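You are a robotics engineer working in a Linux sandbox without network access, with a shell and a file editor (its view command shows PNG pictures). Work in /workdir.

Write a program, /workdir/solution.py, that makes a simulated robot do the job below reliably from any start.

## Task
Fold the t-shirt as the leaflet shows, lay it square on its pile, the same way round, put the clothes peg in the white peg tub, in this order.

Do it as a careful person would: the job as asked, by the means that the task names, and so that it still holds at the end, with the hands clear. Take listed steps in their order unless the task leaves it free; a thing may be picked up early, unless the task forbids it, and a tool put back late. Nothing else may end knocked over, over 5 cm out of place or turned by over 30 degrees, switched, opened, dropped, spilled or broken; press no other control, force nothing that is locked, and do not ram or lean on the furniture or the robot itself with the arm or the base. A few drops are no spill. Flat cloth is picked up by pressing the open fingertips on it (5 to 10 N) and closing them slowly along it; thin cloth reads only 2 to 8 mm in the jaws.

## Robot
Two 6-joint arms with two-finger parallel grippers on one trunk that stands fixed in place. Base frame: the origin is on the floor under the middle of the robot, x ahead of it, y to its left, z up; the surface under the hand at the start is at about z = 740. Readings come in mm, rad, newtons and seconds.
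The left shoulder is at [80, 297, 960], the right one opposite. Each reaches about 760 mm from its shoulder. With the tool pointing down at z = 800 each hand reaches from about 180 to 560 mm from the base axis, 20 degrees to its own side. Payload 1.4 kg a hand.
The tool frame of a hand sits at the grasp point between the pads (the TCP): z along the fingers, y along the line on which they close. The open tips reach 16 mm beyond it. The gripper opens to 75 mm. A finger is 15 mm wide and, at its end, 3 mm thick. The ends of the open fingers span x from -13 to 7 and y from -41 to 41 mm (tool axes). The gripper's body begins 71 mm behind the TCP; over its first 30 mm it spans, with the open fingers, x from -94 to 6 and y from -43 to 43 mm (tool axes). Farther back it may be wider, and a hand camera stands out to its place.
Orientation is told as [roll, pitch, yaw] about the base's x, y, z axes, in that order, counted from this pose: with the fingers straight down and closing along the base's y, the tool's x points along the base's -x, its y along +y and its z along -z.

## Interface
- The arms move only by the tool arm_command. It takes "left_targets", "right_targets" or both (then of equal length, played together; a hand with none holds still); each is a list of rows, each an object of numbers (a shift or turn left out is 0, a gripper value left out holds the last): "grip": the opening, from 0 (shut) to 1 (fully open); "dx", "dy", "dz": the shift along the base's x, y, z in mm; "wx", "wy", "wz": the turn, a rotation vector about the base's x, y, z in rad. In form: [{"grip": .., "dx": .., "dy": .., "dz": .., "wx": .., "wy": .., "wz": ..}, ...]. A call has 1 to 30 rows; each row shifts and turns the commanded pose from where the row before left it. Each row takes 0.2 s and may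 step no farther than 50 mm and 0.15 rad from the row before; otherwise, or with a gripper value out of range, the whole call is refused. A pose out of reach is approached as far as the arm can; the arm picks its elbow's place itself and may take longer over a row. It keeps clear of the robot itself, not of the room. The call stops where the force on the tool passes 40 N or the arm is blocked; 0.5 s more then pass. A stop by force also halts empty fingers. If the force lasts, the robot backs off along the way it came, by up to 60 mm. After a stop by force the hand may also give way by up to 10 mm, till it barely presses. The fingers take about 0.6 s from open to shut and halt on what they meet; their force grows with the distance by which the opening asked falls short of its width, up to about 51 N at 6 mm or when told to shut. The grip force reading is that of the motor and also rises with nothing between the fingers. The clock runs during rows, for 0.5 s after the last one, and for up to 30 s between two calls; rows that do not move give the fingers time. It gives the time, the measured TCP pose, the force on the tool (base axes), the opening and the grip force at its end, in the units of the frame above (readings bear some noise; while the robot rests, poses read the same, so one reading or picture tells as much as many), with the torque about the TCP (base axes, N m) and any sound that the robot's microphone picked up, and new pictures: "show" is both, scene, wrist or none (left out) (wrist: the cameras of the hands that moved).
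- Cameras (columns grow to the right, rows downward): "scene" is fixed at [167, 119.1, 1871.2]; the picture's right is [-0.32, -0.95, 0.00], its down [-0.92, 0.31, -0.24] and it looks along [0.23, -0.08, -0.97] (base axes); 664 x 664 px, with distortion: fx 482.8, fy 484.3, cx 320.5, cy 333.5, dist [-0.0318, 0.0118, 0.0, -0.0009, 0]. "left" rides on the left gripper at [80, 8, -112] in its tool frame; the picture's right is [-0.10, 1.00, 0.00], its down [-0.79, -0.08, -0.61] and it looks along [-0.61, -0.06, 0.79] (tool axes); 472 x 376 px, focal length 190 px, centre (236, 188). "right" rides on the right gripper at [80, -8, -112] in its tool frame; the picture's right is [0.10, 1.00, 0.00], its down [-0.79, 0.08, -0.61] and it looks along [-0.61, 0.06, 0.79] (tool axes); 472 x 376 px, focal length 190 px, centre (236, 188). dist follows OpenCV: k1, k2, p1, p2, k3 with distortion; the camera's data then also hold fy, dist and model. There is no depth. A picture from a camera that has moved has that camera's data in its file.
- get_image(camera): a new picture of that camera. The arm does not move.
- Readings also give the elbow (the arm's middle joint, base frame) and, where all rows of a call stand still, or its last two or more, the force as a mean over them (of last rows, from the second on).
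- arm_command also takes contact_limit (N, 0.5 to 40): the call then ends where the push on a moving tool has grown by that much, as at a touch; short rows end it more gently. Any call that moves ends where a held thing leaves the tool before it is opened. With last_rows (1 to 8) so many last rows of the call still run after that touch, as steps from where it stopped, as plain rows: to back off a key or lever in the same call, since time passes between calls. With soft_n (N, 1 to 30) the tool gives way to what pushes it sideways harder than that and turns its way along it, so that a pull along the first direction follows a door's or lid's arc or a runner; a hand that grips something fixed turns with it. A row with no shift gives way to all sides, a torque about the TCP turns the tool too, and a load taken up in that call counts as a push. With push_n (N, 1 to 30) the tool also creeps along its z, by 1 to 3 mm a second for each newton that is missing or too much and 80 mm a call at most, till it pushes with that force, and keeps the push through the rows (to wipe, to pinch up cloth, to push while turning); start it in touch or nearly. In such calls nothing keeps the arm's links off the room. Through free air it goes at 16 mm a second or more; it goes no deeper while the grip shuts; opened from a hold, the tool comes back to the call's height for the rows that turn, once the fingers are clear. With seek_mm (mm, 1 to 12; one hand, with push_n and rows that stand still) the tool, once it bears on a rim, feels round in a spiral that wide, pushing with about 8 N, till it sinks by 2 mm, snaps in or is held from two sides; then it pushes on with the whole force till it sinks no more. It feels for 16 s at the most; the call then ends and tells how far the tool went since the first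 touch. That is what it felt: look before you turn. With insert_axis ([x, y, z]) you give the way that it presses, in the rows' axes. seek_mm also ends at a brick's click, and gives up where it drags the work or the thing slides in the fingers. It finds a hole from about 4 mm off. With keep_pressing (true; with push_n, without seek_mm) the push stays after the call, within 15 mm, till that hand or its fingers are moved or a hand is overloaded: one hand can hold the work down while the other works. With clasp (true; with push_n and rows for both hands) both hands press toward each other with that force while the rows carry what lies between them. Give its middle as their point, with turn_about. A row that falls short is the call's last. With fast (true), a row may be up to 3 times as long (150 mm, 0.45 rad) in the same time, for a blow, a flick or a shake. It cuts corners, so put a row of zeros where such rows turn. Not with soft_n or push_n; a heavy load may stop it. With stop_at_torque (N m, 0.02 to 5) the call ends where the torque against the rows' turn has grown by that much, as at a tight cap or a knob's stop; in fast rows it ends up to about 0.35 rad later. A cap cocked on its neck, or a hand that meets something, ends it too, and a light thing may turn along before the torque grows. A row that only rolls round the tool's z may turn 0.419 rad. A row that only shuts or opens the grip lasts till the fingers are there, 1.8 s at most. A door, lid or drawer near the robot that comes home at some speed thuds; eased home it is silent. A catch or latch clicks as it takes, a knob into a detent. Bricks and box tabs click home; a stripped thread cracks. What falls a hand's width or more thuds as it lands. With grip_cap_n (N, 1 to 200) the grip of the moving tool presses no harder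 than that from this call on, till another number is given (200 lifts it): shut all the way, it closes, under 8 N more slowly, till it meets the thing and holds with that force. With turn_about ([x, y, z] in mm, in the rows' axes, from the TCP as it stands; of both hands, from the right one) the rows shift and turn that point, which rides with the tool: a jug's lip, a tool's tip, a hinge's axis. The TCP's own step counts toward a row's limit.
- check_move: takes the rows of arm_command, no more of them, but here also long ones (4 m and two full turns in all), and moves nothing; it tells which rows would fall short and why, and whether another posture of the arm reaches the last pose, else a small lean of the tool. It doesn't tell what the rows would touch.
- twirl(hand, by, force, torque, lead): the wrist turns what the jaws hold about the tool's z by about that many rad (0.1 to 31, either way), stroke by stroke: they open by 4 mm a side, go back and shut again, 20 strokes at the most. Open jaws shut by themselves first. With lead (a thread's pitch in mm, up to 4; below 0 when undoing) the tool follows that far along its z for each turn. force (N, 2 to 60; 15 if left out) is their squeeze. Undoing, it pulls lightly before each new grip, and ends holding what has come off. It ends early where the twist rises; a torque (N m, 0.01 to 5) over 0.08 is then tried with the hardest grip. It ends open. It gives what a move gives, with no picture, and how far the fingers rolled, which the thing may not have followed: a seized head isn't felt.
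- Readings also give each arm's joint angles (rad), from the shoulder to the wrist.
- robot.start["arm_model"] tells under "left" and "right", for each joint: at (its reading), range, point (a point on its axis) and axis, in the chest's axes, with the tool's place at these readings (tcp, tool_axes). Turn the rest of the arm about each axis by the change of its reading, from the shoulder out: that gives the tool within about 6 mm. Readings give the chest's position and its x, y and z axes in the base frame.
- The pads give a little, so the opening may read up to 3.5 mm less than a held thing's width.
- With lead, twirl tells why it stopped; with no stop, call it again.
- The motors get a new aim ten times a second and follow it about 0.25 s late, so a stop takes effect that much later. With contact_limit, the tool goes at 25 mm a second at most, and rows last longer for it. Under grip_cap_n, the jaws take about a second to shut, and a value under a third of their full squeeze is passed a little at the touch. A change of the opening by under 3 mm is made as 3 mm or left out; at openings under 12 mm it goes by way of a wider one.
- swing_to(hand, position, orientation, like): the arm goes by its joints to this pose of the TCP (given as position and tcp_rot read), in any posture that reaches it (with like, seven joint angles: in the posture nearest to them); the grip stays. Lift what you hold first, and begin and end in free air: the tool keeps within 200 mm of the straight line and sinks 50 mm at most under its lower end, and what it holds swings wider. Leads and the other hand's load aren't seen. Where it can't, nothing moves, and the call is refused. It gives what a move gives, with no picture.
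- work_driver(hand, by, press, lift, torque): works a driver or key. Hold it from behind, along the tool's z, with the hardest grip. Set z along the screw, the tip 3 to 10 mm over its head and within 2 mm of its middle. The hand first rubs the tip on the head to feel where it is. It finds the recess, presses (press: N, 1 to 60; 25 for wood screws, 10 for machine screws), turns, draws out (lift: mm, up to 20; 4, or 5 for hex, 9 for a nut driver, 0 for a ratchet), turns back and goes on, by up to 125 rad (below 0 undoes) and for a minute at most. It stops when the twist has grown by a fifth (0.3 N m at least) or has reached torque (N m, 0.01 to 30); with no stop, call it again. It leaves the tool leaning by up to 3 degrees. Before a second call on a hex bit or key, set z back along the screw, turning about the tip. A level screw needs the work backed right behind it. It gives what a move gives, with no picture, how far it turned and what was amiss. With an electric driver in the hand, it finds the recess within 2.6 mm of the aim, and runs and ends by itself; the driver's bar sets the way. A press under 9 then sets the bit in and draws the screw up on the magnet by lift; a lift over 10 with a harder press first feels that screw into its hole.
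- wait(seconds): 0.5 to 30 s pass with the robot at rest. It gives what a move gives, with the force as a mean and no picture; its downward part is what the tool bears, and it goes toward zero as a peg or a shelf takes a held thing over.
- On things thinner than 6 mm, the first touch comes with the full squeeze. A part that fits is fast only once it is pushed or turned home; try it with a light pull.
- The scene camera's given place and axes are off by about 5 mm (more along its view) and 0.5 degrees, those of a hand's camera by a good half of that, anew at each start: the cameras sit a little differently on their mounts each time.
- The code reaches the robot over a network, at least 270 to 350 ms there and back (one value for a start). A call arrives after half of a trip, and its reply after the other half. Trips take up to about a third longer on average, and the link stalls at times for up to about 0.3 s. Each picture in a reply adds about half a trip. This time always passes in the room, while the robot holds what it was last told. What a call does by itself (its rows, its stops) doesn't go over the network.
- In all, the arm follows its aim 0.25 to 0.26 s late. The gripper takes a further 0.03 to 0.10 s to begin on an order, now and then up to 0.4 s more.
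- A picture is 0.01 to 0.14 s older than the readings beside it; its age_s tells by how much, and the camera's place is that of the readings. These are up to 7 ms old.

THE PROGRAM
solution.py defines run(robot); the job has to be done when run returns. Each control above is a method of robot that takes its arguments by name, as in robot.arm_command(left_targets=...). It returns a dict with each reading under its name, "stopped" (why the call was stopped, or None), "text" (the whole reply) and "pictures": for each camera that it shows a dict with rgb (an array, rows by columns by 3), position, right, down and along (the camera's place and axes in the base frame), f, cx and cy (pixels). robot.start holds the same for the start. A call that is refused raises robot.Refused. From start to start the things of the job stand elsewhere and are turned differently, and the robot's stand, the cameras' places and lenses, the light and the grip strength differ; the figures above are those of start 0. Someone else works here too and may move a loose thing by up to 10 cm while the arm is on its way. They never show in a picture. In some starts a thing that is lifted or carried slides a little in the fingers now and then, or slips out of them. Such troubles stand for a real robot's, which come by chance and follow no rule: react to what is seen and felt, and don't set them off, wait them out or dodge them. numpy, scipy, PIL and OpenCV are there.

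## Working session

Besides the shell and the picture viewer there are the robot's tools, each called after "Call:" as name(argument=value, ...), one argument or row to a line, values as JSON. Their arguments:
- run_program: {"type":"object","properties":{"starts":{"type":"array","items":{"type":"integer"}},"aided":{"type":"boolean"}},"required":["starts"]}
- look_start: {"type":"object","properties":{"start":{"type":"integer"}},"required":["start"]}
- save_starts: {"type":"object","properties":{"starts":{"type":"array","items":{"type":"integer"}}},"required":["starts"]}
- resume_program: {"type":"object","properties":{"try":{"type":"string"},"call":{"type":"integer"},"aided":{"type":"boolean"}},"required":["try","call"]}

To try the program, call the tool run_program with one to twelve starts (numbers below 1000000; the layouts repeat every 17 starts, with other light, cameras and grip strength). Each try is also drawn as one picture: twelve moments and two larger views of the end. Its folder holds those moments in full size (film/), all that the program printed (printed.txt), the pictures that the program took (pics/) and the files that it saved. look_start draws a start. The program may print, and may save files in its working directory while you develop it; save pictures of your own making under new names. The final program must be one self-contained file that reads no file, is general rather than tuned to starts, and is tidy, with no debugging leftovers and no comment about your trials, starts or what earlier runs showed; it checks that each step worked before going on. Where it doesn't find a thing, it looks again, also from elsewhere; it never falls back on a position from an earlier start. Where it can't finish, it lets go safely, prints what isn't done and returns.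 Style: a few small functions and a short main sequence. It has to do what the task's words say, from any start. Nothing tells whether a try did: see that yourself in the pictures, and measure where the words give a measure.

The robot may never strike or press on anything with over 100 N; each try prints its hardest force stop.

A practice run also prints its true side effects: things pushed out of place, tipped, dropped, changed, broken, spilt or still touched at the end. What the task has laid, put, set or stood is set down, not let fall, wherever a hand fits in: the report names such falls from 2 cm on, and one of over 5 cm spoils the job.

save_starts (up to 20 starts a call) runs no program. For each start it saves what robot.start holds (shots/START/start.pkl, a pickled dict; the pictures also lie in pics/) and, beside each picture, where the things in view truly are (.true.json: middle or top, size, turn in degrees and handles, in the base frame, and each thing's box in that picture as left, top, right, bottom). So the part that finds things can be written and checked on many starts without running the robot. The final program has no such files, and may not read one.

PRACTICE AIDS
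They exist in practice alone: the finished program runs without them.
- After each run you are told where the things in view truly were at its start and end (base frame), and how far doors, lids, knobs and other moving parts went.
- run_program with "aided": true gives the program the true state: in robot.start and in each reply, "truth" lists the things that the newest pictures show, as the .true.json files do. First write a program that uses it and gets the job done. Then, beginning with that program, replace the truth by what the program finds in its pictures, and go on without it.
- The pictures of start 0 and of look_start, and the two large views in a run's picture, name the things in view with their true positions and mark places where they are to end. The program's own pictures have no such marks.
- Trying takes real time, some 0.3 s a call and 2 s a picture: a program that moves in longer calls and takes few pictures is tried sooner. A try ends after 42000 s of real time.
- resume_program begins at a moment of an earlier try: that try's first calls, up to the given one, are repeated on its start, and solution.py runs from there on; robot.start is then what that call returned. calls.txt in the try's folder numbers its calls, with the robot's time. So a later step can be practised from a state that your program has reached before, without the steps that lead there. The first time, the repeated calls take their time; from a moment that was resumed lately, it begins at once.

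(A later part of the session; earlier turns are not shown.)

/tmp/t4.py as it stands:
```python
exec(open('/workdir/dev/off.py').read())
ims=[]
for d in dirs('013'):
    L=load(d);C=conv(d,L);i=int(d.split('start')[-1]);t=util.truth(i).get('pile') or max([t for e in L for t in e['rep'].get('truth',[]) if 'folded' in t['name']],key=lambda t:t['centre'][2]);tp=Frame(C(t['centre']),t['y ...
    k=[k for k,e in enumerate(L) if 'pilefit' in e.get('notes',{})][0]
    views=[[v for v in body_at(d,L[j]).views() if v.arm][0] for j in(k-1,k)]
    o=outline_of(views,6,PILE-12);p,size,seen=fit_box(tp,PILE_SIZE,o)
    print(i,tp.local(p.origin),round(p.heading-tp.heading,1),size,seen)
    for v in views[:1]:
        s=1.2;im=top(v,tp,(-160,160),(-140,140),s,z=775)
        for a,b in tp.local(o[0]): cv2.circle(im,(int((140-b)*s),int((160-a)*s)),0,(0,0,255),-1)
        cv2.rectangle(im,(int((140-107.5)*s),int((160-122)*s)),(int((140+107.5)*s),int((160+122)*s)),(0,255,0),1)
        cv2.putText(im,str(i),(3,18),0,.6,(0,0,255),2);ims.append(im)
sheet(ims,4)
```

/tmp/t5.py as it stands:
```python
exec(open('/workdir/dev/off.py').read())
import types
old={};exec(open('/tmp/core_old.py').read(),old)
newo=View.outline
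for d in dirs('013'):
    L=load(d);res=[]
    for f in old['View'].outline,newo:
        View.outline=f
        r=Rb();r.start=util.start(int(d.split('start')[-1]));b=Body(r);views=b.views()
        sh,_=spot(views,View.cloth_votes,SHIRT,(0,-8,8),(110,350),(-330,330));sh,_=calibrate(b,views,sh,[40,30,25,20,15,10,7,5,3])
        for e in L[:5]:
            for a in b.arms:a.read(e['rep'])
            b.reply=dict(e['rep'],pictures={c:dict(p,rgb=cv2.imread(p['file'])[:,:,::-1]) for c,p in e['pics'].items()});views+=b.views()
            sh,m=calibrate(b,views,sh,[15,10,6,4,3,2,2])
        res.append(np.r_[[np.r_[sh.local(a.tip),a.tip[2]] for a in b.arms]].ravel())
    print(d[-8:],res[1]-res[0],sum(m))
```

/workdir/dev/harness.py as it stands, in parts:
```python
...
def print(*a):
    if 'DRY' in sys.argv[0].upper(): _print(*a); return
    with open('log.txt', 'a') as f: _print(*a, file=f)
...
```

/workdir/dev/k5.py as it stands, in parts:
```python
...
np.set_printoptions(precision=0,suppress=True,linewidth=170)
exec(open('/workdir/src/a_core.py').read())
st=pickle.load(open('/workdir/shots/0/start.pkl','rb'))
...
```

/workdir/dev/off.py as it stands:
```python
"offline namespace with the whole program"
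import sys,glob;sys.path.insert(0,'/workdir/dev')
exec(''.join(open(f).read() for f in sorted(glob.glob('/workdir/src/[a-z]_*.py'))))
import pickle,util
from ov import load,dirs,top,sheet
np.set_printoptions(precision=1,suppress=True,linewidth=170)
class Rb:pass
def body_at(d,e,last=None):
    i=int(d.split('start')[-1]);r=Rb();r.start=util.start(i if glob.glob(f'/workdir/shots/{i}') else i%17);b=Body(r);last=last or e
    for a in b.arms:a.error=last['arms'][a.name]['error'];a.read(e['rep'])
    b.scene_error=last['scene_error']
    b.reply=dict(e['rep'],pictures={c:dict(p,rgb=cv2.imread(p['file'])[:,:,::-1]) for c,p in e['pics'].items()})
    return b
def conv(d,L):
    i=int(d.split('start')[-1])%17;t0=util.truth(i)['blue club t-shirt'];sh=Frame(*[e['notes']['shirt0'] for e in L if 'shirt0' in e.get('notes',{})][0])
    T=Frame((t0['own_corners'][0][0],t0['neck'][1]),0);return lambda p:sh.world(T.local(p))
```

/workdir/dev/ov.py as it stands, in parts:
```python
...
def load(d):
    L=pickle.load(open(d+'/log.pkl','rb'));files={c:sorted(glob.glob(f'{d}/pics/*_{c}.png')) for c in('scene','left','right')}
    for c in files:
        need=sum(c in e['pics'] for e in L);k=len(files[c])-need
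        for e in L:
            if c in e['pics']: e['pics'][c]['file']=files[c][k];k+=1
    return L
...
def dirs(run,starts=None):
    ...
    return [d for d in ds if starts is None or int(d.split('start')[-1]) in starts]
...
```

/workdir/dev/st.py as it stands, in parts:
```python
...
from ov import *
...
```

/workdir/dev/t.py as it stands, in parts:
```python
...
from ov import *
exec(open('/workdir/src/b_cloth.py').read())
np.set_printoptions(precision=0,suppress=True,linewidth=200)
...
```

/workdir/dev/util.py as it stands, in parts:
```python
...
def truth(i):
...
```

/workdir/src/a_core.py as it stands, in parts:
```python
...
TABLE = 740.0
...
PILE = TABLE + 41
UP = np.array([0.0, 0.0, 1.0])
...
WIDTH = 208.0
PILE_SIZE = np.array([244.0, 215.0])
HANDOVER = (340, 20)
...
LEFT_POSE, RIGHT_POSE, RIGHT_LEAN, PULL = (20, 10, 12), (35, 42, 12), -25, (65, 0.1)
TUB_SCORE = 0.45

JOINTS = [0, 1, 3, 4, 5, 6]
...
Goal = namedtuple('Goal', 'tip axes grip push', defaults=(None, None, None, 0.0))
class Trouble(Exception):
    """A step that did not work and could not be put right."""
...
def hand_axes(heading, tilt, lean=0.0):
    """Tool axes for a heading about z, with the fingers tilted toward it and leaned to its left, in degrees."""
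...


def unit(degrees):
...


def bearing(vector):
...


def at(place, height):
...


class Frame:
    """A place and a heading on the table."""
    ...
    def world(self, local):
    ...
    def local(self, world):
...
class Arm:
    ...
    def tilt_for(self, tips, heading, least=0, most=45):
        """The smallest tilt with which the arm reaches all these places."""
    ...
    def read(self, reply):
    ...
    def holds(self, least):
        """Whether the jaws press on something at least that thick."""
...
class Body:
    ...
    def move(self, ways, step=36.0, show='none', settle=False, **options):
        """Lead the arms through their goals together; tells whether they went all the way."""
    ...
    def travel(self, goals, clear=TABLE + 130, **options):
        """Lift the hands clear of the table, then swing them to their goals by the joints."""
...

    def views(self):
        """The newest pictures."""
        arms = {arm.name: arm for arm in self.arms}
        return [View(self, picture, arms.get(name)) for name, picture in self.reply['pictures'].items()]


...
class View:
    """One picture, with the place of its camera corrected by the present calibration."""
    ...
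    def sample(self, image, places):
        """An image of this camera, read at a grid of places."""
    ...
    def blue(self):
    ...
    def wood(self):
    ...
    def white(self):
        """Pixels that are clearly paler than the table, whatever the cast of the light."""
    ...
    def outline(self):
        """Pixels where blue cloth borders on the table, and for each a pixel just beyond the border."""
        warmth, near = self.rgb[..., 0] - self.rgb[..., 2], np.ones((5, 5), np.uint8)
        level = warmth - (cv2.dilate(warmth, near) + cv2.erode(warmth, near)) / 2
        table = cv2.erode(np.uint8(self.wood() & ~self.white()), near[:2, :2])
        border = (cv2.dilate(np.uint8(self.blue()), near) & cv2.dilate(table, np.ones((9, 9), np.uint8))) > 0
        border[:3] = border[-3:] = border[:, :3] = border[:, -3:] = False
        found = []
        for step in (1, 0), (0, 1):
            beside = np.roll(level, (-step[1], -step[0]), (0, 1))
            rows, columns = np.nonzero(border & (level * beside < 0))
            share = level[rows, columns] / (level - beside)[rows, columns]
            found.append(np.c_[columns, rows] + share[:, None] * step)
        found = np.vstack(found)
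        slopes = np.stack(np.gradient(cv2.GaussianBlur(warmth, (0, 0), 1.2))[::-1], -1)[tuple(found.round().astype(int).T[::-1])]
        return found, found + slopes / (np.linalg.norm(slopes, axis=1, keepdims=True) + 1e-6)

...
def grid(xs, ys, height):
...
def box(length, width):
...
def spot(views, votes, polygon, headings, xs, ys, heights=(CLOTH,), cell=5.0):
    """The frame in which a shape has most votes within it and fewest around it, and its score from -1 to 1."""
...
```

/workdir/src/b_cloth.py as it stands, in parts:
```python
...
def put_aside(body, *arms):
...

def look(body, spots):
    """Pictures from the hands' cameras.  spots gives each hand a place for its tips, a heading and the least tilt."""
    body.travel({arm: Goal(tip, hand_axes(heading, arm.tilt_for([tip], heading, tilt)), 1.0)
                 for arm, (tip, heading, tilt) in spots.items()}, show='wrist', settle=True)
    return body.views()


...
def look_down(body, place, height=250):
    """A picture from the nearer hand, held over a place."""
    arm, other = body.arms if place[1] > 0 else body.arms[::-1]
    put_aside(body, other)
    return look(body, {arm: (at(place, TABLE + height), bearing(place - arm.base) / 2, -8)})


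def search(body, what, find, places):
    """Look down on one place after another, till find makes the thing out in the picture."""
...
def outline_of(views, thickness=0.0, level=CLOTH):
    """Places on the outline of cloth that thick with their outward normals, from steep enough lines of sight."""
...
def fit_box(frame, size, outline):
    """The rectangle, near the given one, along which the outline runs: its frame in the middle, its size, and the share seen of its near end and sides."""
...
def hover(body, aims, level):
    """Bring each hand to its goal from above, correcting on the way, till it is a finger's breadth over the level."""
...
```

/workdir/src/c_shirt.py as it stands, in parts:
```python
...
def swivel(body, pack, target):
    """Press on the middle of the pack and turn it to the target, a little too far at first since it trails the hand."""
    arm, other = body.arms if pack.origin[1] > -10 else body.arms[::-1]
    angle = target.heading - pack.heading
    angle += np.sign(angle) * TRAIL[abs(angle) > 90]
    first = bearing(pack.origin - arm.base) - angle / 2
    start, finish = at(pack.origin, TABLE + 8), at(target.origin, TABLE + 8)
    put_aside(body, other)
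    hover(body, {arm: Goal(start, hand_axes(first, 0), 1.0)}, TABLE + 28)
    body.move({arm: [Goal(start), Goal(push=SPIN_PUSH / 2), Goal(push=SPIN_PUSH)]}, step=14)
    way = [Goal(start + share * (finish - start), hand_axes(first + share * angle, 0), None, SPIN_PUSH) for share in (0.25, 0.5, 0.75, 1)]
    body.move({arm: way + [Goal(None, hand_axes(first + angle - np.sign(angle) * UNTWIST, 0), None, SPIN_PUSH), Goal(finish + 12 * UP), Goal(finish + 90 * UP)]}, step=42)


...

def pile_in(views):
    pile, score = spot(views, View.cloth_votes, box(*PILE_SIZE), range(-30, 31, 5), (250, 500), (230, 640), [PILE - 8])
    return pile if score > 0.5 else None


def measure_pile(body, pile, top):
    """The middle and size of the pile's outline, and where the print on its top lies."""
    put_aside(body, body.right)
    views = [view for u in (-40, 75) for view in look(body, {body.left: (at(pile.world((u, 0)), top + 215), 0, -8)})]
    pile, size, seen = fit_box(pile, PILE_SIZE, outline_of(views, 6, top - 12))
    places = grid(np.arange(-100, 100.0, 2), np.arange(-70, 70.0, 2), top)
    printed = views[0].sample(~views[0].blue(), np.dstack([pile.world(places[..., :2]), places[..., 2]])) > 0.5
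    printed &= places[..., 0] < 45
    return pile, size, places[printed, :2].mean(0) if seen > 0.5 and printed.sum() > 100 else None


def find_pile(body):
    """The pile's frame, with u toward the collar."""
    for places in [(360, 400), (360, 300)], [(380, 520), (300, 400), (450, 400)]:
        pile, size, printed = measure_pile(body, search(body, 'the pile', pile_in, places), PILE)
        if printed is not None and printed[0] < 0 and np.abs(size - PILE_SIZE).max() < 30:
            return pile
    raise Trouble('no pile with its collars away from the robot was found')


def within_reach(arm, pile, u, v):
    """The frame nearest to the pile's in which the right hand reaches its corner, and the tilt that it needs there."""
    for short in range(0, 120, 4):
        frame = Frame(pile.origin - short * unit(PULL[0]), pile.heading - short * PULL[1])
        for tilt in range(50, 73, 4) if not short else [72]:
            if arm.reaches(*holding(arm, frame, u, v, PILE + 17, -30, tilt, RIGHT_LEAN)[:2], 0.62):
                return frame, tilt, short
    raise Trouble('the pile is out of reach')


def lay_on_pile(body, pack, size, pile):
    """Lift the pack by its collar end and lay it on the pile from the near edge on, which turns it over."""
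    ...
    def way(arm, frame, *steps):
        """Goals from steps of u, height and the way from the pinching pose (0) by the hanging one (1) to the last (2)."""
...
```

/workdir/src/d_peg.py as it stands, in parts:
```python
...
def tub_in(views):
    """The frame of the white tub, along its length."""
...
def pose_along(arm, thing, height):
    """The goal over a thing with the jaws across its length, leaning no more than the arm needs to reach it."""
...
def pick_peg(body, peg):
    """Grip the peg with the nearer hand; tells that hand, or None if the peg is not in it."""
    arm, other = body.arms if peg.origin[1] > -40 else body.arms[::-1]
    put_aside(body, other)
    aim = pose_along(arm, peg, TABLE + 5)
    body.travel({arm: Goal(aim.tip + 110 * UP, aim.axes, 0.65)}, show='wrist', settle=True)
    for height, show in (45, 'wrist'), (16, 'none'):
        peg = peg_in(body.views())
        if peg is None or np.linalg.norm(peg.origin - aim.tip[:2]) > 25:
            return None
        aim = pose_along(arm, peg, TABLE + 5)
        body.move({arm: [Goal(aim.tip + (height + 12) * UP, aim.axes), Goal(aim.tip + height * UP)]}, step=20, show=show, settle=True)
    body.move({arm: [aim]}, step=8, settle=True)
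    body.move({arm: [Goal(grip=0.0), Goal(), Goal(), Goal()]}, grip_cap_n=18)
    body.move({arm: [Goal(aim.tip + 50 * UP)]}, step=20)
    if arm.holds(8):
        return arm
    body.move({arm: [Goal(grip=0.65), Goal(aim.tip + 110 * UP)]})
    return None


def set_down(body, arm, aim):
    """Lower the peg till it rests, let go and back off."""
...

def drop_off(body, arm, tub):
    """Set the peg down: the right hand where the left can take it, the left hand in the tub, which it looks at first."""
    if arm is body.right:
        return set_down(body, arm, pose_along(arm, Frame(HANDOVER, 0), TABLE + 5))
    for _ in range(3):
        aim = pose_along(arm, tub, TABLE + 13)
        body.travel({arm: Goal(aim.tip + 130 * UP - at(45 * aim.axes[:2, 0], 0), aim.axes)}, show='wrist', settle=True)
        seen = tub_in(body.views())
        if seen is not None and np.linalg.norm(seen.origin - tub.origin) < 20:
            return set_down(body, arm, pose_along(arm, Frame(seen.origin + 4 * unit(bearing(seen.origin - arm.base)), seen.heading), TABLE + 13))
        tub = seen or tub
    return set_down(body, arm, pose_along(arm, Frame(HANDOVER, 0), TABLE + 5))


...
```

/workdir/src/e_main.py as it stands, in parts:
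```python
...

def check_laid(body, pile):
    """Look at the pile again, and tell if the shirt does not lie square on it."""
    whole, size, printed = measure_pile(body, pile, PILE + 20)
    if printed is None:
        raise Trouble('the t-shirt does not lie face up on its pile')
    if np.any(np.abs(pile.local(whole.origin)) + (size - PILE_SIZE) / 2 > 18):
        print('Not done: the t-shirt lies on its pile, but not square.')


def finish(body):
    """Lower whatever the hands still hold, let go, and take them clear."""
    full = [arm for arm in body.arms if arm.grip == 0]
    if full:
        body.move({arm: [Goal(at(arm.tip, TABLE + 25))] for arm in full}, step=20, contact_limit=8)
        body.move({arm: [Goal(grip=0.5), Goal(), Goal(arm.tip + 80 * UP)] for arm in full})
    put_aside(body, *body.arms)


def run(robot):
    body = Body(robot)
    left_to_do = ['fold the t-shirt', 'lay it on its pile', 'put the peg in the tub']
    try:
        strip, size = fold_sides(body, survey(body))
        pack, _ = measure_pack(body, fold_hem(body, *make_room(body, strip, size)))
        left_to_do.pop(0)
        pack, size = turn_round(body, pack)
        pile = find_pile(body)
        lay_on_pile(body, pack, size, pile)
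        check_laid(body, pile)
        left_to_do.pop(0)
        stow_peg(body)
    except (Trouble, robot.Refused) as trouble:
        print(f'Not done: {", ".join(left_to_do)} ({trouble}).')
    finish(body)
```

View /workdir/v/a.png

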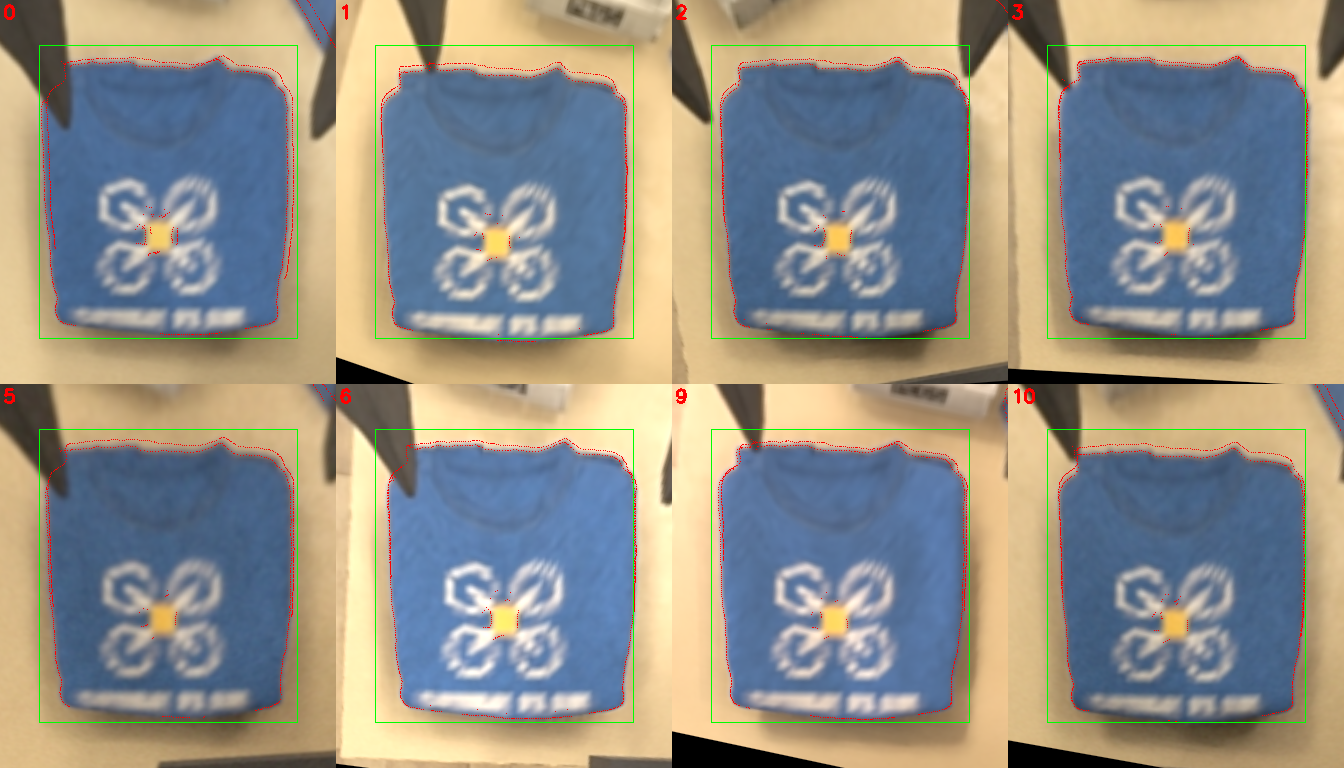

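```bash
cd /workdir && python - <<'E'
s=open('src/a_core.py').read()
s=s.replace("""        table = cv2.erode(np.uint8(self.wood() & ~self.white()), near[:2, :2])
        border = (cv2.dilate(np.uint8(self.blue()), near) & cv2.dilate(table, np.ones((9, 9), np.uint8))) > 0
""","""        table = cv2.dilate(np.uint8(self.wood() & ~self.white()), np.ones((7, 7), np.uint8))
        border = (cv2.dilate(np.uint8(self.blue()), near) & table) > 0
""")
s=s.replace("PILE_SIZE = np.array([244.0, 215.0])","PILE_SIZE = np.array([226.0, 203.0])").replace("TUB_SCORE = 0.45\n","TUB_SCORE = 0.52\n")
open('src/a_core.py','w').write(s)

s=open('src/b_cloth.py').read()
s=s.replace("hand_axes(heading, arm.tilt_for([tip], heading, tilt)), 1.0)","hand_axes(heading, arm.tilt_for([tip], heading, tilt)), float(arm.grip > 0))")
open('src/b_cloth.py','w').write(s)

s=open('src/c_shirt.py').read()
a=s.index('def pile_in(views):');b=s.index('def within_reach(')
s=s[:a]+'''def pile_in(views):
    pile, score = spot(views, View.cloth_votes, box(*PILE_SIZE), range(-30, 31, 5), (250, 500), (230, 640), [PILE - 8])
    return pile if score > 0.4 else None


def measure_pile(body, pile, top):
    """The middle and size of the pile's outline, and the frame of the print on its top, if that is seen."""
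    put_aside(body, body.right)
    views = [view for u in (-45, 75) for view in look(body, {body.left: (at(pile.world((u, 0)), top + 215), 0, -8)})]
    pile, size, seen = fit_box(pile, PILE_SIZE, outline_of(views, 6, top - 12))
    places = grid(np.arange(-85, 60.0, 2), np.arange(-70, 70.0, 2), top)
    printed = views[0].sample(~views[0].blue(), np.dstack([pile.world(places[..., :2]), places[..., 2]])) > 0.5
    return pile, size, pile.world(np.median(places[printed, :2], axis=0)) if seen > 0.2 and printed.sum() > 300 else None


def find_pile(body):
    """The pile's frame, with u toward the collar, its size and the place of its print."""
    for places in [(290, 400), (300, 300)], [(300, 510), (400, 400), (240, 380)]:
        pile, size, printed = measure_pile(body, search(body, 'the pile', pile_in, places), PILE)
        if printed is not None and pile.local(printed)[0] < -15 and np.abs(size - PILE_SIZE).max() < 25:
            return pile, size, printed
    raise Trouble('no pile with its collars away from the robot was found')


'''+s[b:]
open('src/c_shirt.py','w').write(s)

s=open('src/d_peg.py').read()
a=s.index('def drop_off(')
s=s[:a]+'''def find_tub(body):
    """The tub's frame, from close by."""
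    places = [(420, 390), (440, 270), (400, 510), (330, 380), (440, 150)]
    for _ in range(3):
        tub = search(body, 'the peg tub', tub_in, places)
        close = tub_in(look_down(body, tub.origin - 125 * unit(bearing(tub.origin - body.left.base)), 225))
        if close is not None and np.linalg.norm(close.origin - tub.origin) < 35:
            return close
        places = places[1:] + places[:1]
    raise Trouble('the peg tub was not found')


def put_in_tub(body):
    """Set the peg down in the tub, once a look from right above shows the tub where it was."""
    arm = body.left
    for _ in range(3):
        tub = find_tub(body)
        aim = pose_along(arm, tub, TABLE + 12)
        body.travel({arm: Goal(aim.tip + 60 * UP - 95 * aim.axes[:, 2] + at(15 * aim.axes[:2, 0], 0), aim.axes)}, show='wrist', settle=True)
        if not arm.holds(8):
            return
        seen = tub_in(body.views())
        if seen is not None and np.linalg.norm(seen.origin - tub.origin) < 20:
            return set_down(body, arm, pose_along(arm, Frame((seen.origin + tub.origin) / 2, tub.heading), TABLE + 12))
    raise Trouble('the peg tub does not stay in its place')


def stow_peg(body):
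    """Put the peg in the tub, looking for it anew after each move.  The right hand sets it down where the left can take it."""
    places = [(340, -260), (320, -60), (300, -400), (320, 120), (450, 380), (480, -200), (480, 40), (280, 280)]
    for _ in range(PEG_TRIES):
        peg = search(body, 'the clothes peg', peg_in, places)
        if peg.origin[1] > 150 and np.all(np.abs(find_tub(body).local(peg.world([(-28, 0), (28, 0)]))) < (62, 42)):
            return
        arm = pick_peg(body, peg)
        if arm is body.right:
            set_down(body, arm, pose_along(arm, Frame(HANDOVER, 0), TABLE + 5))
        elif arm is body.left:
            put_in_tub(body)
        last = (arm or body.nearer(peg.origin)).tip[:2]
        places.insert(0, last - 70 * unit(bearing(last - body.nearer(last).base)))
    raise Trouble('the clothes peg could not be put in the tub')
'''
s=s.replace("""    arm, other = body.arms if peg.origin[1] > -40 else body.arms[::-1]
    put_aside(body, other)
""","""    arm = take_turn(body, peg.origin)
""")
open('src/d_peg.py','w').write(s)

s=open('src/a_core.py').read()
s=s.replace('''    def views(self):
''','''    def nearer(self, place):
        return self.left if place[1] > -20 else self.right

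    def views(self):
''').replace("TUB_SCORE = 0.52\n","TUB_SCORE, PEG_TRIES = 0.52, 8\n")
open('src/a_core.py','w').write(s)

s=open('src/b_cloth.py').read()
s=s.replace('''def look(body, spots):''','''def take_turn(body, place):
    """The hand that is nearer to a place, with the other one out of its way."""
    arm = body.nearer(place)
    put_aside(body, *(other for other in body.arms if other is not arm))
    return arm


def look(body, spots):''')
s=s.replace('''    arm, other = body.arms if place[1] > 0 else body.arms[::-1]
    put_aside(body, other)
''','''    arm = take_turn(body, place)
''')
open('src/b_cloth.py','w').write(s)

s=open('src/c_shirt.py').read()
s=s.replace('''    arm, other = body.arms if pack.origin[1] > -10 else body.arms[::-1]
''','''    arm = take_turn(body, pack.origin)
''').replace('''    put_aside(body, other)
    hover(body, {arm: Goal(start''','''    hover(body, {arm: Goal(start''')
open('src/c_shirt.py','w').write(s)

s=open('src/e_main.py').read()
a=s.index('def check_laid');b=s.index('def finish')
s=s[:a]+'''def check_laid(body, pile, size, printed):
    """Look at the pile again, and tell if the shirt does not lie square on it."""
    whole, grown, now = measure_pile(body, pile, PILE + 20)
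    if now is None:
        raise Trouble('the t-shirt does not lie face up on its pile')
    if np.any(np.abs(pile.local(whole.origin)) + (grown - size) / 2 > 20) or np.linalg.norm(now - printed) > 30:
        print('Not done: the t-shirt lies on its pile, but not square.')


'''+s[b:]
s=s.replace("""        pile = find_pile(body)
        lay_on_pile(body, pack, size, pile)
        check_laid(body, pile)
""","""        pile, pile_size, printed = find_pile(body)
        lay_on_pile(body, pack, size, pile)
        check_laid(body, pile, pile_size, printed)
""")
open('src/e_main.py','w').write(s)
E
python /tmp/t4.py;python /tmp/t5.py
cat > /tmp/t6.py <<'E'
exec(open('/workdir/dev/off.py').read())
for d in dirs('013'):
    L=load(d);C=conv(d,L);i=int(d.split('start')[-1]);t=util.truth(i).get('pile') or max([t for e in L for t in e['rep'].get('truth',[]) if 'folded' in t['name']],key=lambda t:t['centre'][2]);tp=Frame(C(t['centre']),t['yaw']+90)
    o=[]
    for k,e in enumerate(L[:42]):
        if k>30 and 'left' in e['pics'] and e['who']=='travel' and e['arms']['left']['tip'][1]>250:
            v=[v for v in body_at(d,e).views() if v.arm.name=='left']
            p,s=spot(v, View.cloth_votes, box(*PILE_SIZE), range(-30, 31, 5), (250, 500), (230, 640), [PILE - 8])
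            places = grid(np.arange(-85, 60.0, 2), np.arange(-70, 70.0, 2), PILE)
            pr = v[0].sample(~v[0].blue(), np.dstack([tp.world(places[..., :2]), places[..., 2]])) > 0.5
            o.append(f"{e['arms']['left']['tip'][:2].round().astype(int)} {tp.local(p.origin).round().astype(int)} {p.heading-tp.heading:.0f} s={s:.2f} n={pr.sum()} {np.median(places[pr,:2],axis=0)}")
    print(i,' | '.join(o))
E
python /tmp/t6.py
```

```text
0 [-5.2 -2. ] -0.4 [225.8 200.8] 0.625
1 [-8.6 -0. ] -1.7 [222.3 200. ] 0.5
2 [-6.  -3.8] -0.9 [225.5 202. ] 0.625
3 [-1.8 -5.8] -1.2 [218.5 203.1] 0.25
5 [-1.7 -2.4] -0.8 [222.5 200.1] 0.5
6 [-4.  -6.6] -0.8 [224.9 201.8] 1.0
9 [-4.9 -1.8] -1.9 [224.4 200.6] 0.75
10 [-3.6 -5.3] -1.0 [218.9 200.9] 0.25
3_start0 [ 0.4 -0.1  0.6  0.   0.  -0. ] 7182
3_start1 [-0.3 -0.3 -0.1  0.   0.  -0. ] 7909
3_start2 [-0.5 -0.1  0.3  0.1  0.  -0. ] 7916
3_start3 [-1.  -0.2  0.4  0.3  0.2 -0. ] 7907
3_start5 [-0.2 -0.3  0.4  0.3 -0.   0.1] 8267
3_start6 [-0.2 -0.   0.3 -0.   0.   0. ] 8478
3_start9 [0.3 0.1 0.2 0.1 0.1 0. ] 8273
_start10 [-0.2  0.1 -0.1  0.2  0.1 -0.1] 7591
0 [357 401] [-3 -3] 3 s=0.69 n=1335 [-37.   2.] | [276 409] [-3  2] 3 s=0.74 n=1350 [-37.   4.] | [391 412] [ 2 -3] 3 s=0.59 n=1044 [-25.  -2.]
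1 [362 399] [-9  0] 1 s=0.59 n=1372 [-35.   0.] | [290 313] [-9  0] 1 s=0.71 n=1505 [-41.   2.] | [417 330] [-9  0] 1 s=0.45 n=203 [ -3. -22.] | [376 523] [-9  0] 1 s=0.42 n=231 [-3. -6.] | [301 400] [-9  0] 1 s=0.72 n=1484 [-40.   2.] | [319 309] [-9  0] 1 s=0.69 n=1523 [-41.   2.] | [425 335] [-9  0] 1 s=0.44 n=168 [ -3. -24.]
2 [360 400] [-7 -4] 0 s=0.56 n=1059 [-27.   4.] | [362 296] [-7 -4] 0 s=0.55 n=973 [-25.   2.] | [258 380] [-7 -4] -5 s=0.73 n=1424 [-39.  -2.] | [384 364] [-7 -4] 0 s=0.49 n=408 [-7.  7.] | [382 522] [-7  1] -5 s=0.35 n=0 [nan nan] | [297 398] [-7 -4] 0 s=0.72 n=1434 [-39.  -2.] | [271 372] [-7 -4] -5 s=0.74 n=1430 [-39.  -2.] | [385 371] [-7 -4] 0 s=0.48 n=411 [-7. -2.]
3 [360 403] [-7 -3] -3 s=0.69 n=1474 [-38.   0.] | [325 492] [-7 -8] 2 s=0.73 n=1530 [-35.  -2.] | [443 488] [-2 -2] -3 s=0.39 n=0 [nan nan] | [379 519] [-7 -3] -3 s=0.57 n=1211 [-31.   6.] | [321 489] [-7 -3] -3 s=0.73 n=1524 [-37.   0.] | [445 489] [-2 -2] -3 s=0.39 n=0 [nan nan]
5 [359 402] [-1 -1] -2 s=0.59 n=1445 [-29.   6.] | [264 413] [-6 -2] -2 s=0.70 n=1628 [-37.   2.] | [383 416] [-1 -1] -2 s=0.52 n=754 [-12.  -2.] | [379 522] [-1  4] -2 s=0.44 n=192 [ 5. 30.] | [298 399] [-1 -1] -2 s=0.72 n=1586 [-37.   2.] | [275 414] [-6 -2] 3 s=0.70 n=1618 [-37.   3.] | [391 415] [-1 -1] -2 s=0.50 n=674 [-9. -2.]
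6 [358 403] [-7 -6] -2 s=0.59 n=1150 [-31.  -2.] | [256 496] [-2 -6] 3 s=0.75 n=1314 [-39.  -4.] | [374 494] [ 163 -277] 23 s=0.54 n=371 [ -5. -12.]
9 [358 403] [ 1 -2] -1 s=0.70 n=1476 [-39.   2.] | [331 332] [-4 -2] -1 s=0.74 n=1520 [-39.   2.] | [446 336] [-4 -2] -1 s=0.47 n=285 [  1. -14.]
10 [358 404] [-6 -5] 1 s=0.58 n=1203 [-29.  -2.] | [265 396] [-11  -4] 1 s=0.72 n=1480 [-39.  -2.] | [378 401] [-1 -5] 1 s=0.51 n=712 [-17.  -4.] | [380 525] [-6 -5] 1 s=0.38 n=0 [nan nan] | [300 398] [-6 -5] 1 s=0.73 n=1453 [-41.  -2.] | [277 394] [-6 -5] 1 s=0.72 n=1478 [-39.  -2.] | [389 394] [-1 -5] 1 s=0.49 n=487 [ -9. -12.]
numpy/_core/fromnumeric.py:3860: RuntimeWarning: Mean of empty slice.
  return _methods._mean(a, axis=axis, dtype=dtype,
numpy/_core/_methods.py:136: RuntimeWarning: invalid value encountered in divide
  ret = um.true_divide(
```

```bash
cd /workdir && for s in 2 6 9; do echo == $s; grep -E "lay_on|air_pinch|short|!!|NOT|  q " runs/013_start$s/log.txt | cut -c1-150; done; grep -c '!!' runs/013_start*/log.txt
```

```text
== 2
   short (50, 0)
 48 air_pinch t=104.8 T=80282 l tip [329.5  39.4 775.3] miss [ 3.2 -3.5  3.3] F [-3.8, 2.7, 1.7] w 0.0 36.7 
 48 air_pinch t=104.8 T=80282 r tip [ 308.5 -103.9  775.1] miss [3.1 1.7 3.1] F [-5.2, -0.8, 1.3] w 0.0 36.0 
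   q [array([ 45.6,  26.7, 119.4,  21.2,  83. , -74.4]), array([ 24.1,  17.9, 138. ,  11.3,  46.6, -92.5])]
 49 lay_on_pi t=111.5 T=80309 l tip [ 217.5  470.6 1007.5] miss [ 1.1 -4.3 -1.5] F [4.2, 1.3, 3.7] w 0.0 37.2 
 49 lay_on_pi t=111.5 T=80309 r tip [ 176.1  318.2 1014.3] miss [-9.6  2.4  5.3] F [1.6, 9.0, 1.9] w 0.0 36.6 
 50 lay_on_pi t=116.2 T=80325 l tip [389.1 442.7 827.3] miss [ 2.8  0.6 -1.7] F [-7.6, -2.5, 0.3] w 0.0 37.4 
 50 lay_on_pi t=116.2 T=80325 r tip [356.  282.9 822.1] miss [ 0.4 -0.1 -6.9] F [-4.7, -7.9, 3.2] w 0.0 36.2 
 51 lay_on_pi t=117.8 T=80334 l tip [399. 440. 809.] miss [-1.   0.6 -2. ] F [-8.0, -2.4, 0.8] w 0.0 36.7 
 51 lay_on_pi t=117.8 T=80334 r tip [366.  283.8 815.8] miss [-3.3  3.4  4.8] F [-6.7, -8.5, 3.2] w 0.0 35.9 
 52 lay_on_pi t=120.0 T=80343 l tip [407.4 439.5 799.1] miss [-0.5  1.5  1.1] F [-7.9, -1.6, 0.6] w 0.0 37.0 
 52 lay_on_pi t=120.0 T=80343 r tip [375.9 277.6 796.5] miss [-1.3 -1.2 -1.5] F [-8.0, -9.5, 3.2] w 0.0 35.3 
== 6
   short (72, 32)
 41 air_pinch t=92.9 T=80258 l tip [361.4 115.2 773.5] miss [ 1.3 -1.   1.5] F [-3.3, 3.2, 2.1] w 0.0 40.5 
 41 air_pinch t=92.9 T=80258 r tip [292.9 -12.6 775. ] miss [3.2 3.8 3. ] F [-3.8, -2.1, 1.9] w 0.0 41.1 
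   q [array([  31.5,   21.2,  127.9,   20.7,   77.1, -104.5]), array([ 43.6,  19.5, 139.6, -15.2,  61.8, -52. ])]
 42 lay_on_pi t=99.8 T=80276 l tip [ 200.9  546.8 1010.2] miss [ 1.9 -2.9  1.2] F [5.1, 3.2, 2.8] w 0.0 40.7 
 42 lay_on_pi t=99.8 T=80276 r tip [ 190.2  387.7 1021.6] miss [-2.9 -0.1 12.6] F [0.9, 4.1, -1.5] w 0.0 41.4 
 43 lay_on_pi t=103.9 T=80288 l tip [354.2 544.5 828.3] miss [ 0.6  0.4 -0.7] F [-6.0, -4.3, -0.7] w 0.0 41.0 
 43 lay_on_pi t=103.9 T=80288 r tip [346.9 381.2 828.3] miss [-0.9 -1.1 -0.7] F [-5.3, -12.8, 3.0] w 0.0 40.7 
 44 lay_on_pi t=105.6 T=80294 l tip [368.2 543.7 811.2] miss [0.6 0.1 0.2] F [-5.9, -3.4, 0.5] w 0.0 40.4 
 44 lay_on_pi t=105.6 T=80294 r tip [362.  382.7 814.1] miss [0.2 1.  3.1] F [-4.9, -9.9, 3.4] w 0.0 40.9 
 45 lay_on_pi t=107.8 T=80305 l tip [373.7 544.6 798.8] miss [-1.8  1.3  0.8] F [-7.5, -4.6, 1.1] w 0.0 40.3 
 45 lay_on_pi t=107.8 T=80305 r tip [369.6 382.3 799. ] miss [-0.1  0.8  1. ] F [-7.1, -14.4, 2.8] w 0.0 40.4 
 47 lay_on_pi t=113.0 T=80352 l tip [394.3 576.9 798.2] miss [ 5.7 -0.2  0.2] F [-7.0, -4.7, 0.8] w 0.0 40.8 
== 9
   short (54, 0)
 41 air_pinch t=88.2 T=80244 l tip [361.2  17.  771.7] miss [ 1.   0.8 -0.3] F [-3.2, 5.0, 1.7] w 0.0 45.5 
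 41 air_pinch t=88.2 T=80244 r tip [ 288.9 -120.7  770.6] miss [-0.9 -4.4 -1.4] F [-5.5, 1.8, 3.0] w 0.0 45.9 
   q [array([ 46.1,  30.5, 112.5,  22.9,  80.3, -88.4]), array([ 21.7,  12.1, 149.6,  -1.9,  51.1, -70.6])]
 42 lay_on_pi t=94.8 T=80265 l tip [ 240.7  407.3 1012.3] miss [-1.4 -0.2  3.3] F [2.6, 0.7, 3.5] w 0.0 46.2 
 42 lay_on_pi t=94.8 T=80265 r tip [ 249.7  248.7 1011.7] miss [-3.9  2.7  2.7] F [6.6, 8.2, 1.8] w 0.0 45.7 
 43 lay_on_pi t=98.6 T=80273 l tip [411.8 422.4 828.6] miss [-2.8  2.6 -0.4] F [-7.7, -1.3, 0.7] w 0.0 45.9 
 43 lay_on_pi t=98.6 T=80273 r tip [425.  261.  839.8] miss [-1.1  2.8 10.8] F [-10.3, -10.3, 1.9] w 0.0 46.1 
 44 lay_on_pi t=100.3 T=80279 l tip [431.4 419.  811.9] miss [ 2.8 -1.8  0.9] F [-8.9, -1.4, 1.0] w 0.0 46.0 
 44 lay_on_pi t=100.3 T=80279 r tip [438.7 258.  806.5] miss [-1.5 -1.2 -4.5] F [-11.3, -11.5, 1.4] w 0.0 45.8 
 45 lay_on_pi t=102.5 T=80287 l tip [436.1 420.2 797.1] miss [-0.5 -1.1 -0.9] F [-8.8, -2.3, 0.5] w 0.0 46.1 
 45 lay_on_pi t=102.5 T=80287 r tip [445.5 259.2 799. ] miss [-2.6 -0.6  1. ] F [-9.2, -8.4, 2.6] w 0.0 45.9 
runs/013_start0/log.txt:1
runs/013_start1/log.txt:0
runs/013_start10/log.txt:0
runs/013_start2/log.txt:0
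runs/013_start3/log.txt:0
runs/013_start5/log.txt:0
runs/013_start6/log.txt:0
runs/013_start9/log.txt:0
```

```bash
cd /workdir && grep -B1 '!!' runs/013_start0/log.txt | cut -c1-300; sed -n 1,200p dev/x4.py | cut -c1-220 | tail -60; python - <<'E'
import pickle,glob
for d in sorted(glob.glob('runs/01[0-2]*')):
    L=pickle.load(open(d+'/log.pkl','rb'));print(d,[e['notes']['tag'] for e in L if 'tag' in e.get('notes',{})])
E
```

```text
147 travel    t=376.4 T=82002 l tip [337.3  16.7 833. ] miss [0. 0. 0.] F [-1.3, 1.8, -0.4] w 0.0 14.5 NOT OK
    !! stopped in row 15 (left hand): the held thing left the tool; the commanded pose is now the measured one
         9: (369, 339, 6), 10: (319, 402, 4), 11: (378, 400, 2), 12: (360, 295, 8), 13: (378, 459, -2), 14: (333, 454, 9), 15: (316, 404, -7), 16: (359, 338, 7)}
def see_pile(body, pile, S0, tag):
    L = body.left; aside(body, body.right)
    for u, v, h in ((-20, 0, 0), (90, 0, 0), (20, 60, -40)):
        look(body, {L: (at(pile.world((u, v)), 990), h, -8)})
    body.travel({L: Goal(np.array([300., 20, 1000]), hand_axes(-45, 0))}, 950, show='scene', settle=True)
    note('pile', (pile.origin, pile.heading)); note('tag', tag); tell(body)
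    c = np.array([CONV(p) for p in true_shirt(body.reply)['corners']]); m = c.mean(0); l = pile.local(c) - pile.local(m)
    along = (np.sign(l[:, :1]) * (c - m)).sum(0); side = (np.sign(l[:, 1:]) * (c - m)).sum(0)
    got = Frame(m, (bearing(along) + bearing(side) - 90) / 2); print('   on pile', pile.local(m), round(got.heading - pile.heading, 1), pile.local(c).ravel())
    return got
def run(robot):
    global CONV
    V = VAR[which(robot)]; print('variant', which(robot), V)
    body = Body(robot); L, R = body.arms
    shirt, matched = survey(body); S0 = shirt
    t0 = true_shirt(robot.start); T = Frame((t0['own_corners'][0][0], t0['neck'][1]), 0)
    CONV = lambda p: S0.world(T.local(p))
    print('shirt', shirt.origin, shirt.heading, matched)
    P = PILES[which(robot)]; pile = Frame(CONV(P[:2]), P[2] + S0.heading)
    note('shirt0', (S0.origin, S0.heading))
    fold_side(body, L, shirt, 103)
    views = see_strip(body, shirt); outline = outline_of(views, 12)
    shirt, seen = refit(shirt, SHIRT[len(HALF_SHIRT) - 5:], outline_of(views))
    P = shirt.local(outline[0]); k = (outline[1] @ shirt.axes[1] > .8) & (np.abs(P[:, 1] - 104) < 35)
    edge = [np.median(P[k & (np.abs(P[:, 0] - u) < 40), 1]) for u in (50, 150, 250, 350, 430)]
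    print('refit', shirt.origin, shirt.heading, seen, 'left edge', np.array(edge))
    fold_side(body, R, shirt, float(np.clip(np.nan_to_num(207 - np.median(edge), nan=103), 96, 110)))
    stage(body, shirt, 0, 484)
    strip, size, seen = fit_box(Frame(shirt.world((243, 0)), shirt.heading), (486, 208), outline_of(see_strip(body, shirt), 16))
    print('strip', strip.origin, strip.heading, size, seen); note('strip', (strip.origin, strip.heading, size))
    short = 247 - min(strip.world((-size[0] / 2, v))[0] for v in (-70, 70))
    if short > 3:
        slide(body, strip, np.array([short + 8, -15]))
        stage(body, shirt, short, 484 + short)
        views = look_at(body, strip, -130 + short, tilt=-12) + look_at(body, strip, 30 + short)
        strip, size, seen = fit_box(Frame(strip.origin + (short, -10), strip.heading), size, outline_of(views, 16))
        print('strip', strip.origin, strip.heading, size, seen); note('strip', (strip.origin, strip.heading, size))
    park(body, S0, 'strip')
    pack = fold_hem(body, strip, size, *V[0])
    pack, size = see_pack(body, pack); park(body, S0, 'hem')
    pack = turn_over(body, pack, size, S0.origin[1], *V[1])
    pack, size = see_pack(body, pack); park(body, S0, 'turn')
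    angle, push = V[2]; arm = L if pack.origin[1] > -10 else R
    target = Frame((385, pack.origin[1]), 0)
    shove(body, arm, Frame(pack.origin, pack.heading - angle), (0, 0), target, TABLE, push, across=None, step=42)
    stage(body, target, -120, 120)
    pack, size = see_pack(body, target, 45); park(body, S0, 'spin')
    if abs(pack.heading) > 10:
        shove(body, arm, pack, (0, 0), target, TABLE, push, across=None, step=30)
        pack, size = see_pack(body, target, 25)
    goal = Frame(pile.world((-6, 0)), pile.heading)
    end, short = carry(body, pack, size, goal, {L: V[3], R: 33}, *V[1])
    got = see_pile(body, pile, S0, 'laid')
    for k in range(2):
        off = pile.local(got.origin)
        if np.linalg.norm(off) < 6 and abs(got.heading - pile.heading) < 3: break
        place = -np.clip(off, -45, 45) * (np.abs(off) > 20) @ pile.axes @ got.axes.T
        shove(body, L, got, place, pile, PILE, min(push, 4), across=abs(off[0]) > abs(off[1]))
        got = see_pile(body, pile, S0, 'slid')
runs/010_start1 ['']
runs/010_start12 ['']
runs/010_start15 ['']
runs/010_start3 ['']
runs/010_start6 ['']
runs/011_start6 []
runs/012_start0 ['strip', 'hem', 'turn', 'spin', 'laid', 'slid', 'slid']
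runs/012_start1 ['strip', 'hem', 'turn', 'spin', 'laid', 'slid', 'slid']
runs/012_start10 ['strip', 'hem', 'turn', 'spin', 'laid', 'slid', 'slid']
runs/012_start11 ['strip', 'hem', 'turn', 'spin', 'laid', 'slid', 'slid']
runs/012_start12 ['strip', 'hem', 'turn', 'spin', 'laid', 'slid', 'slid']
runs/012_start2 ['strip', 'hem', 'turn', 'spin', 'laid', 'slid', 'slid']
runs/012_start3 ['strip', 'hem', 'turn', 'spin', 'laid', 'slid', 'slid']
runs/012_start5 ['strip', 'hem', 'turn', 'spin', 'laid', 'slid', 'slid']
runs/012_start6 ['strip', 'hem', 'turn', 'spin', 'laid', 'slid', 'slid']
runs/012_start7 ['strip', 'hem', 'turn', 'spin', 'laid', 'slid', 'slid']
runs/012_start8 ['strip', 'hem', 'turn', 'spin', 'laid', 'slid', 'slid']
runs/012_start9 ['strip', 'hem', 'turn', 'spin', 'laid', 'slid', 'slid']
```

```bash
cd /workdir && python dev/st.py 012 hem,laid 6 0.65; sed -n 140,150p runs/013_start0/log.txt | cut -c1-10 >/dev/null; grep -E "^14[3-7]" runs/013_start0/log.txt | cut -c1-150
```

```text
143 pick_peg  t=361.9 T=81929 l tip [340.7  13.6 791.8] miss [ 3.  -2.4 -3.2] F [-0.4, 1.1, -2.9] w 23.6 15.0 
144 travel    t=366.5 T=81951 l tip [583.1 453.9 887.1] miss [-2.8  4.3  4.1] F [-13.0, -6.3, -1.9] w 23.6 15.1 
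145 travel    t=368.5 T=81961 l tip [578.3 449.9 870.2] miss [ -7.6   0.2 -12.8] F [-13.6, -5.5, -2.6] w 23.6 15.0 
146 travel    t=370.6 T=81971 l tip [585.9 446.9 882.8] miss [-0.  -2.7 -0.2] F [4.2, 3.1, 0.0] w 23.6 15.3 
147 travel    t=376.4 T=82002 l tip [337.3  16.7 833. ] miss [0. 0. 0.] F [-1.3, 1.8, -0.4] w 0.0 14.5 NOT OK
```

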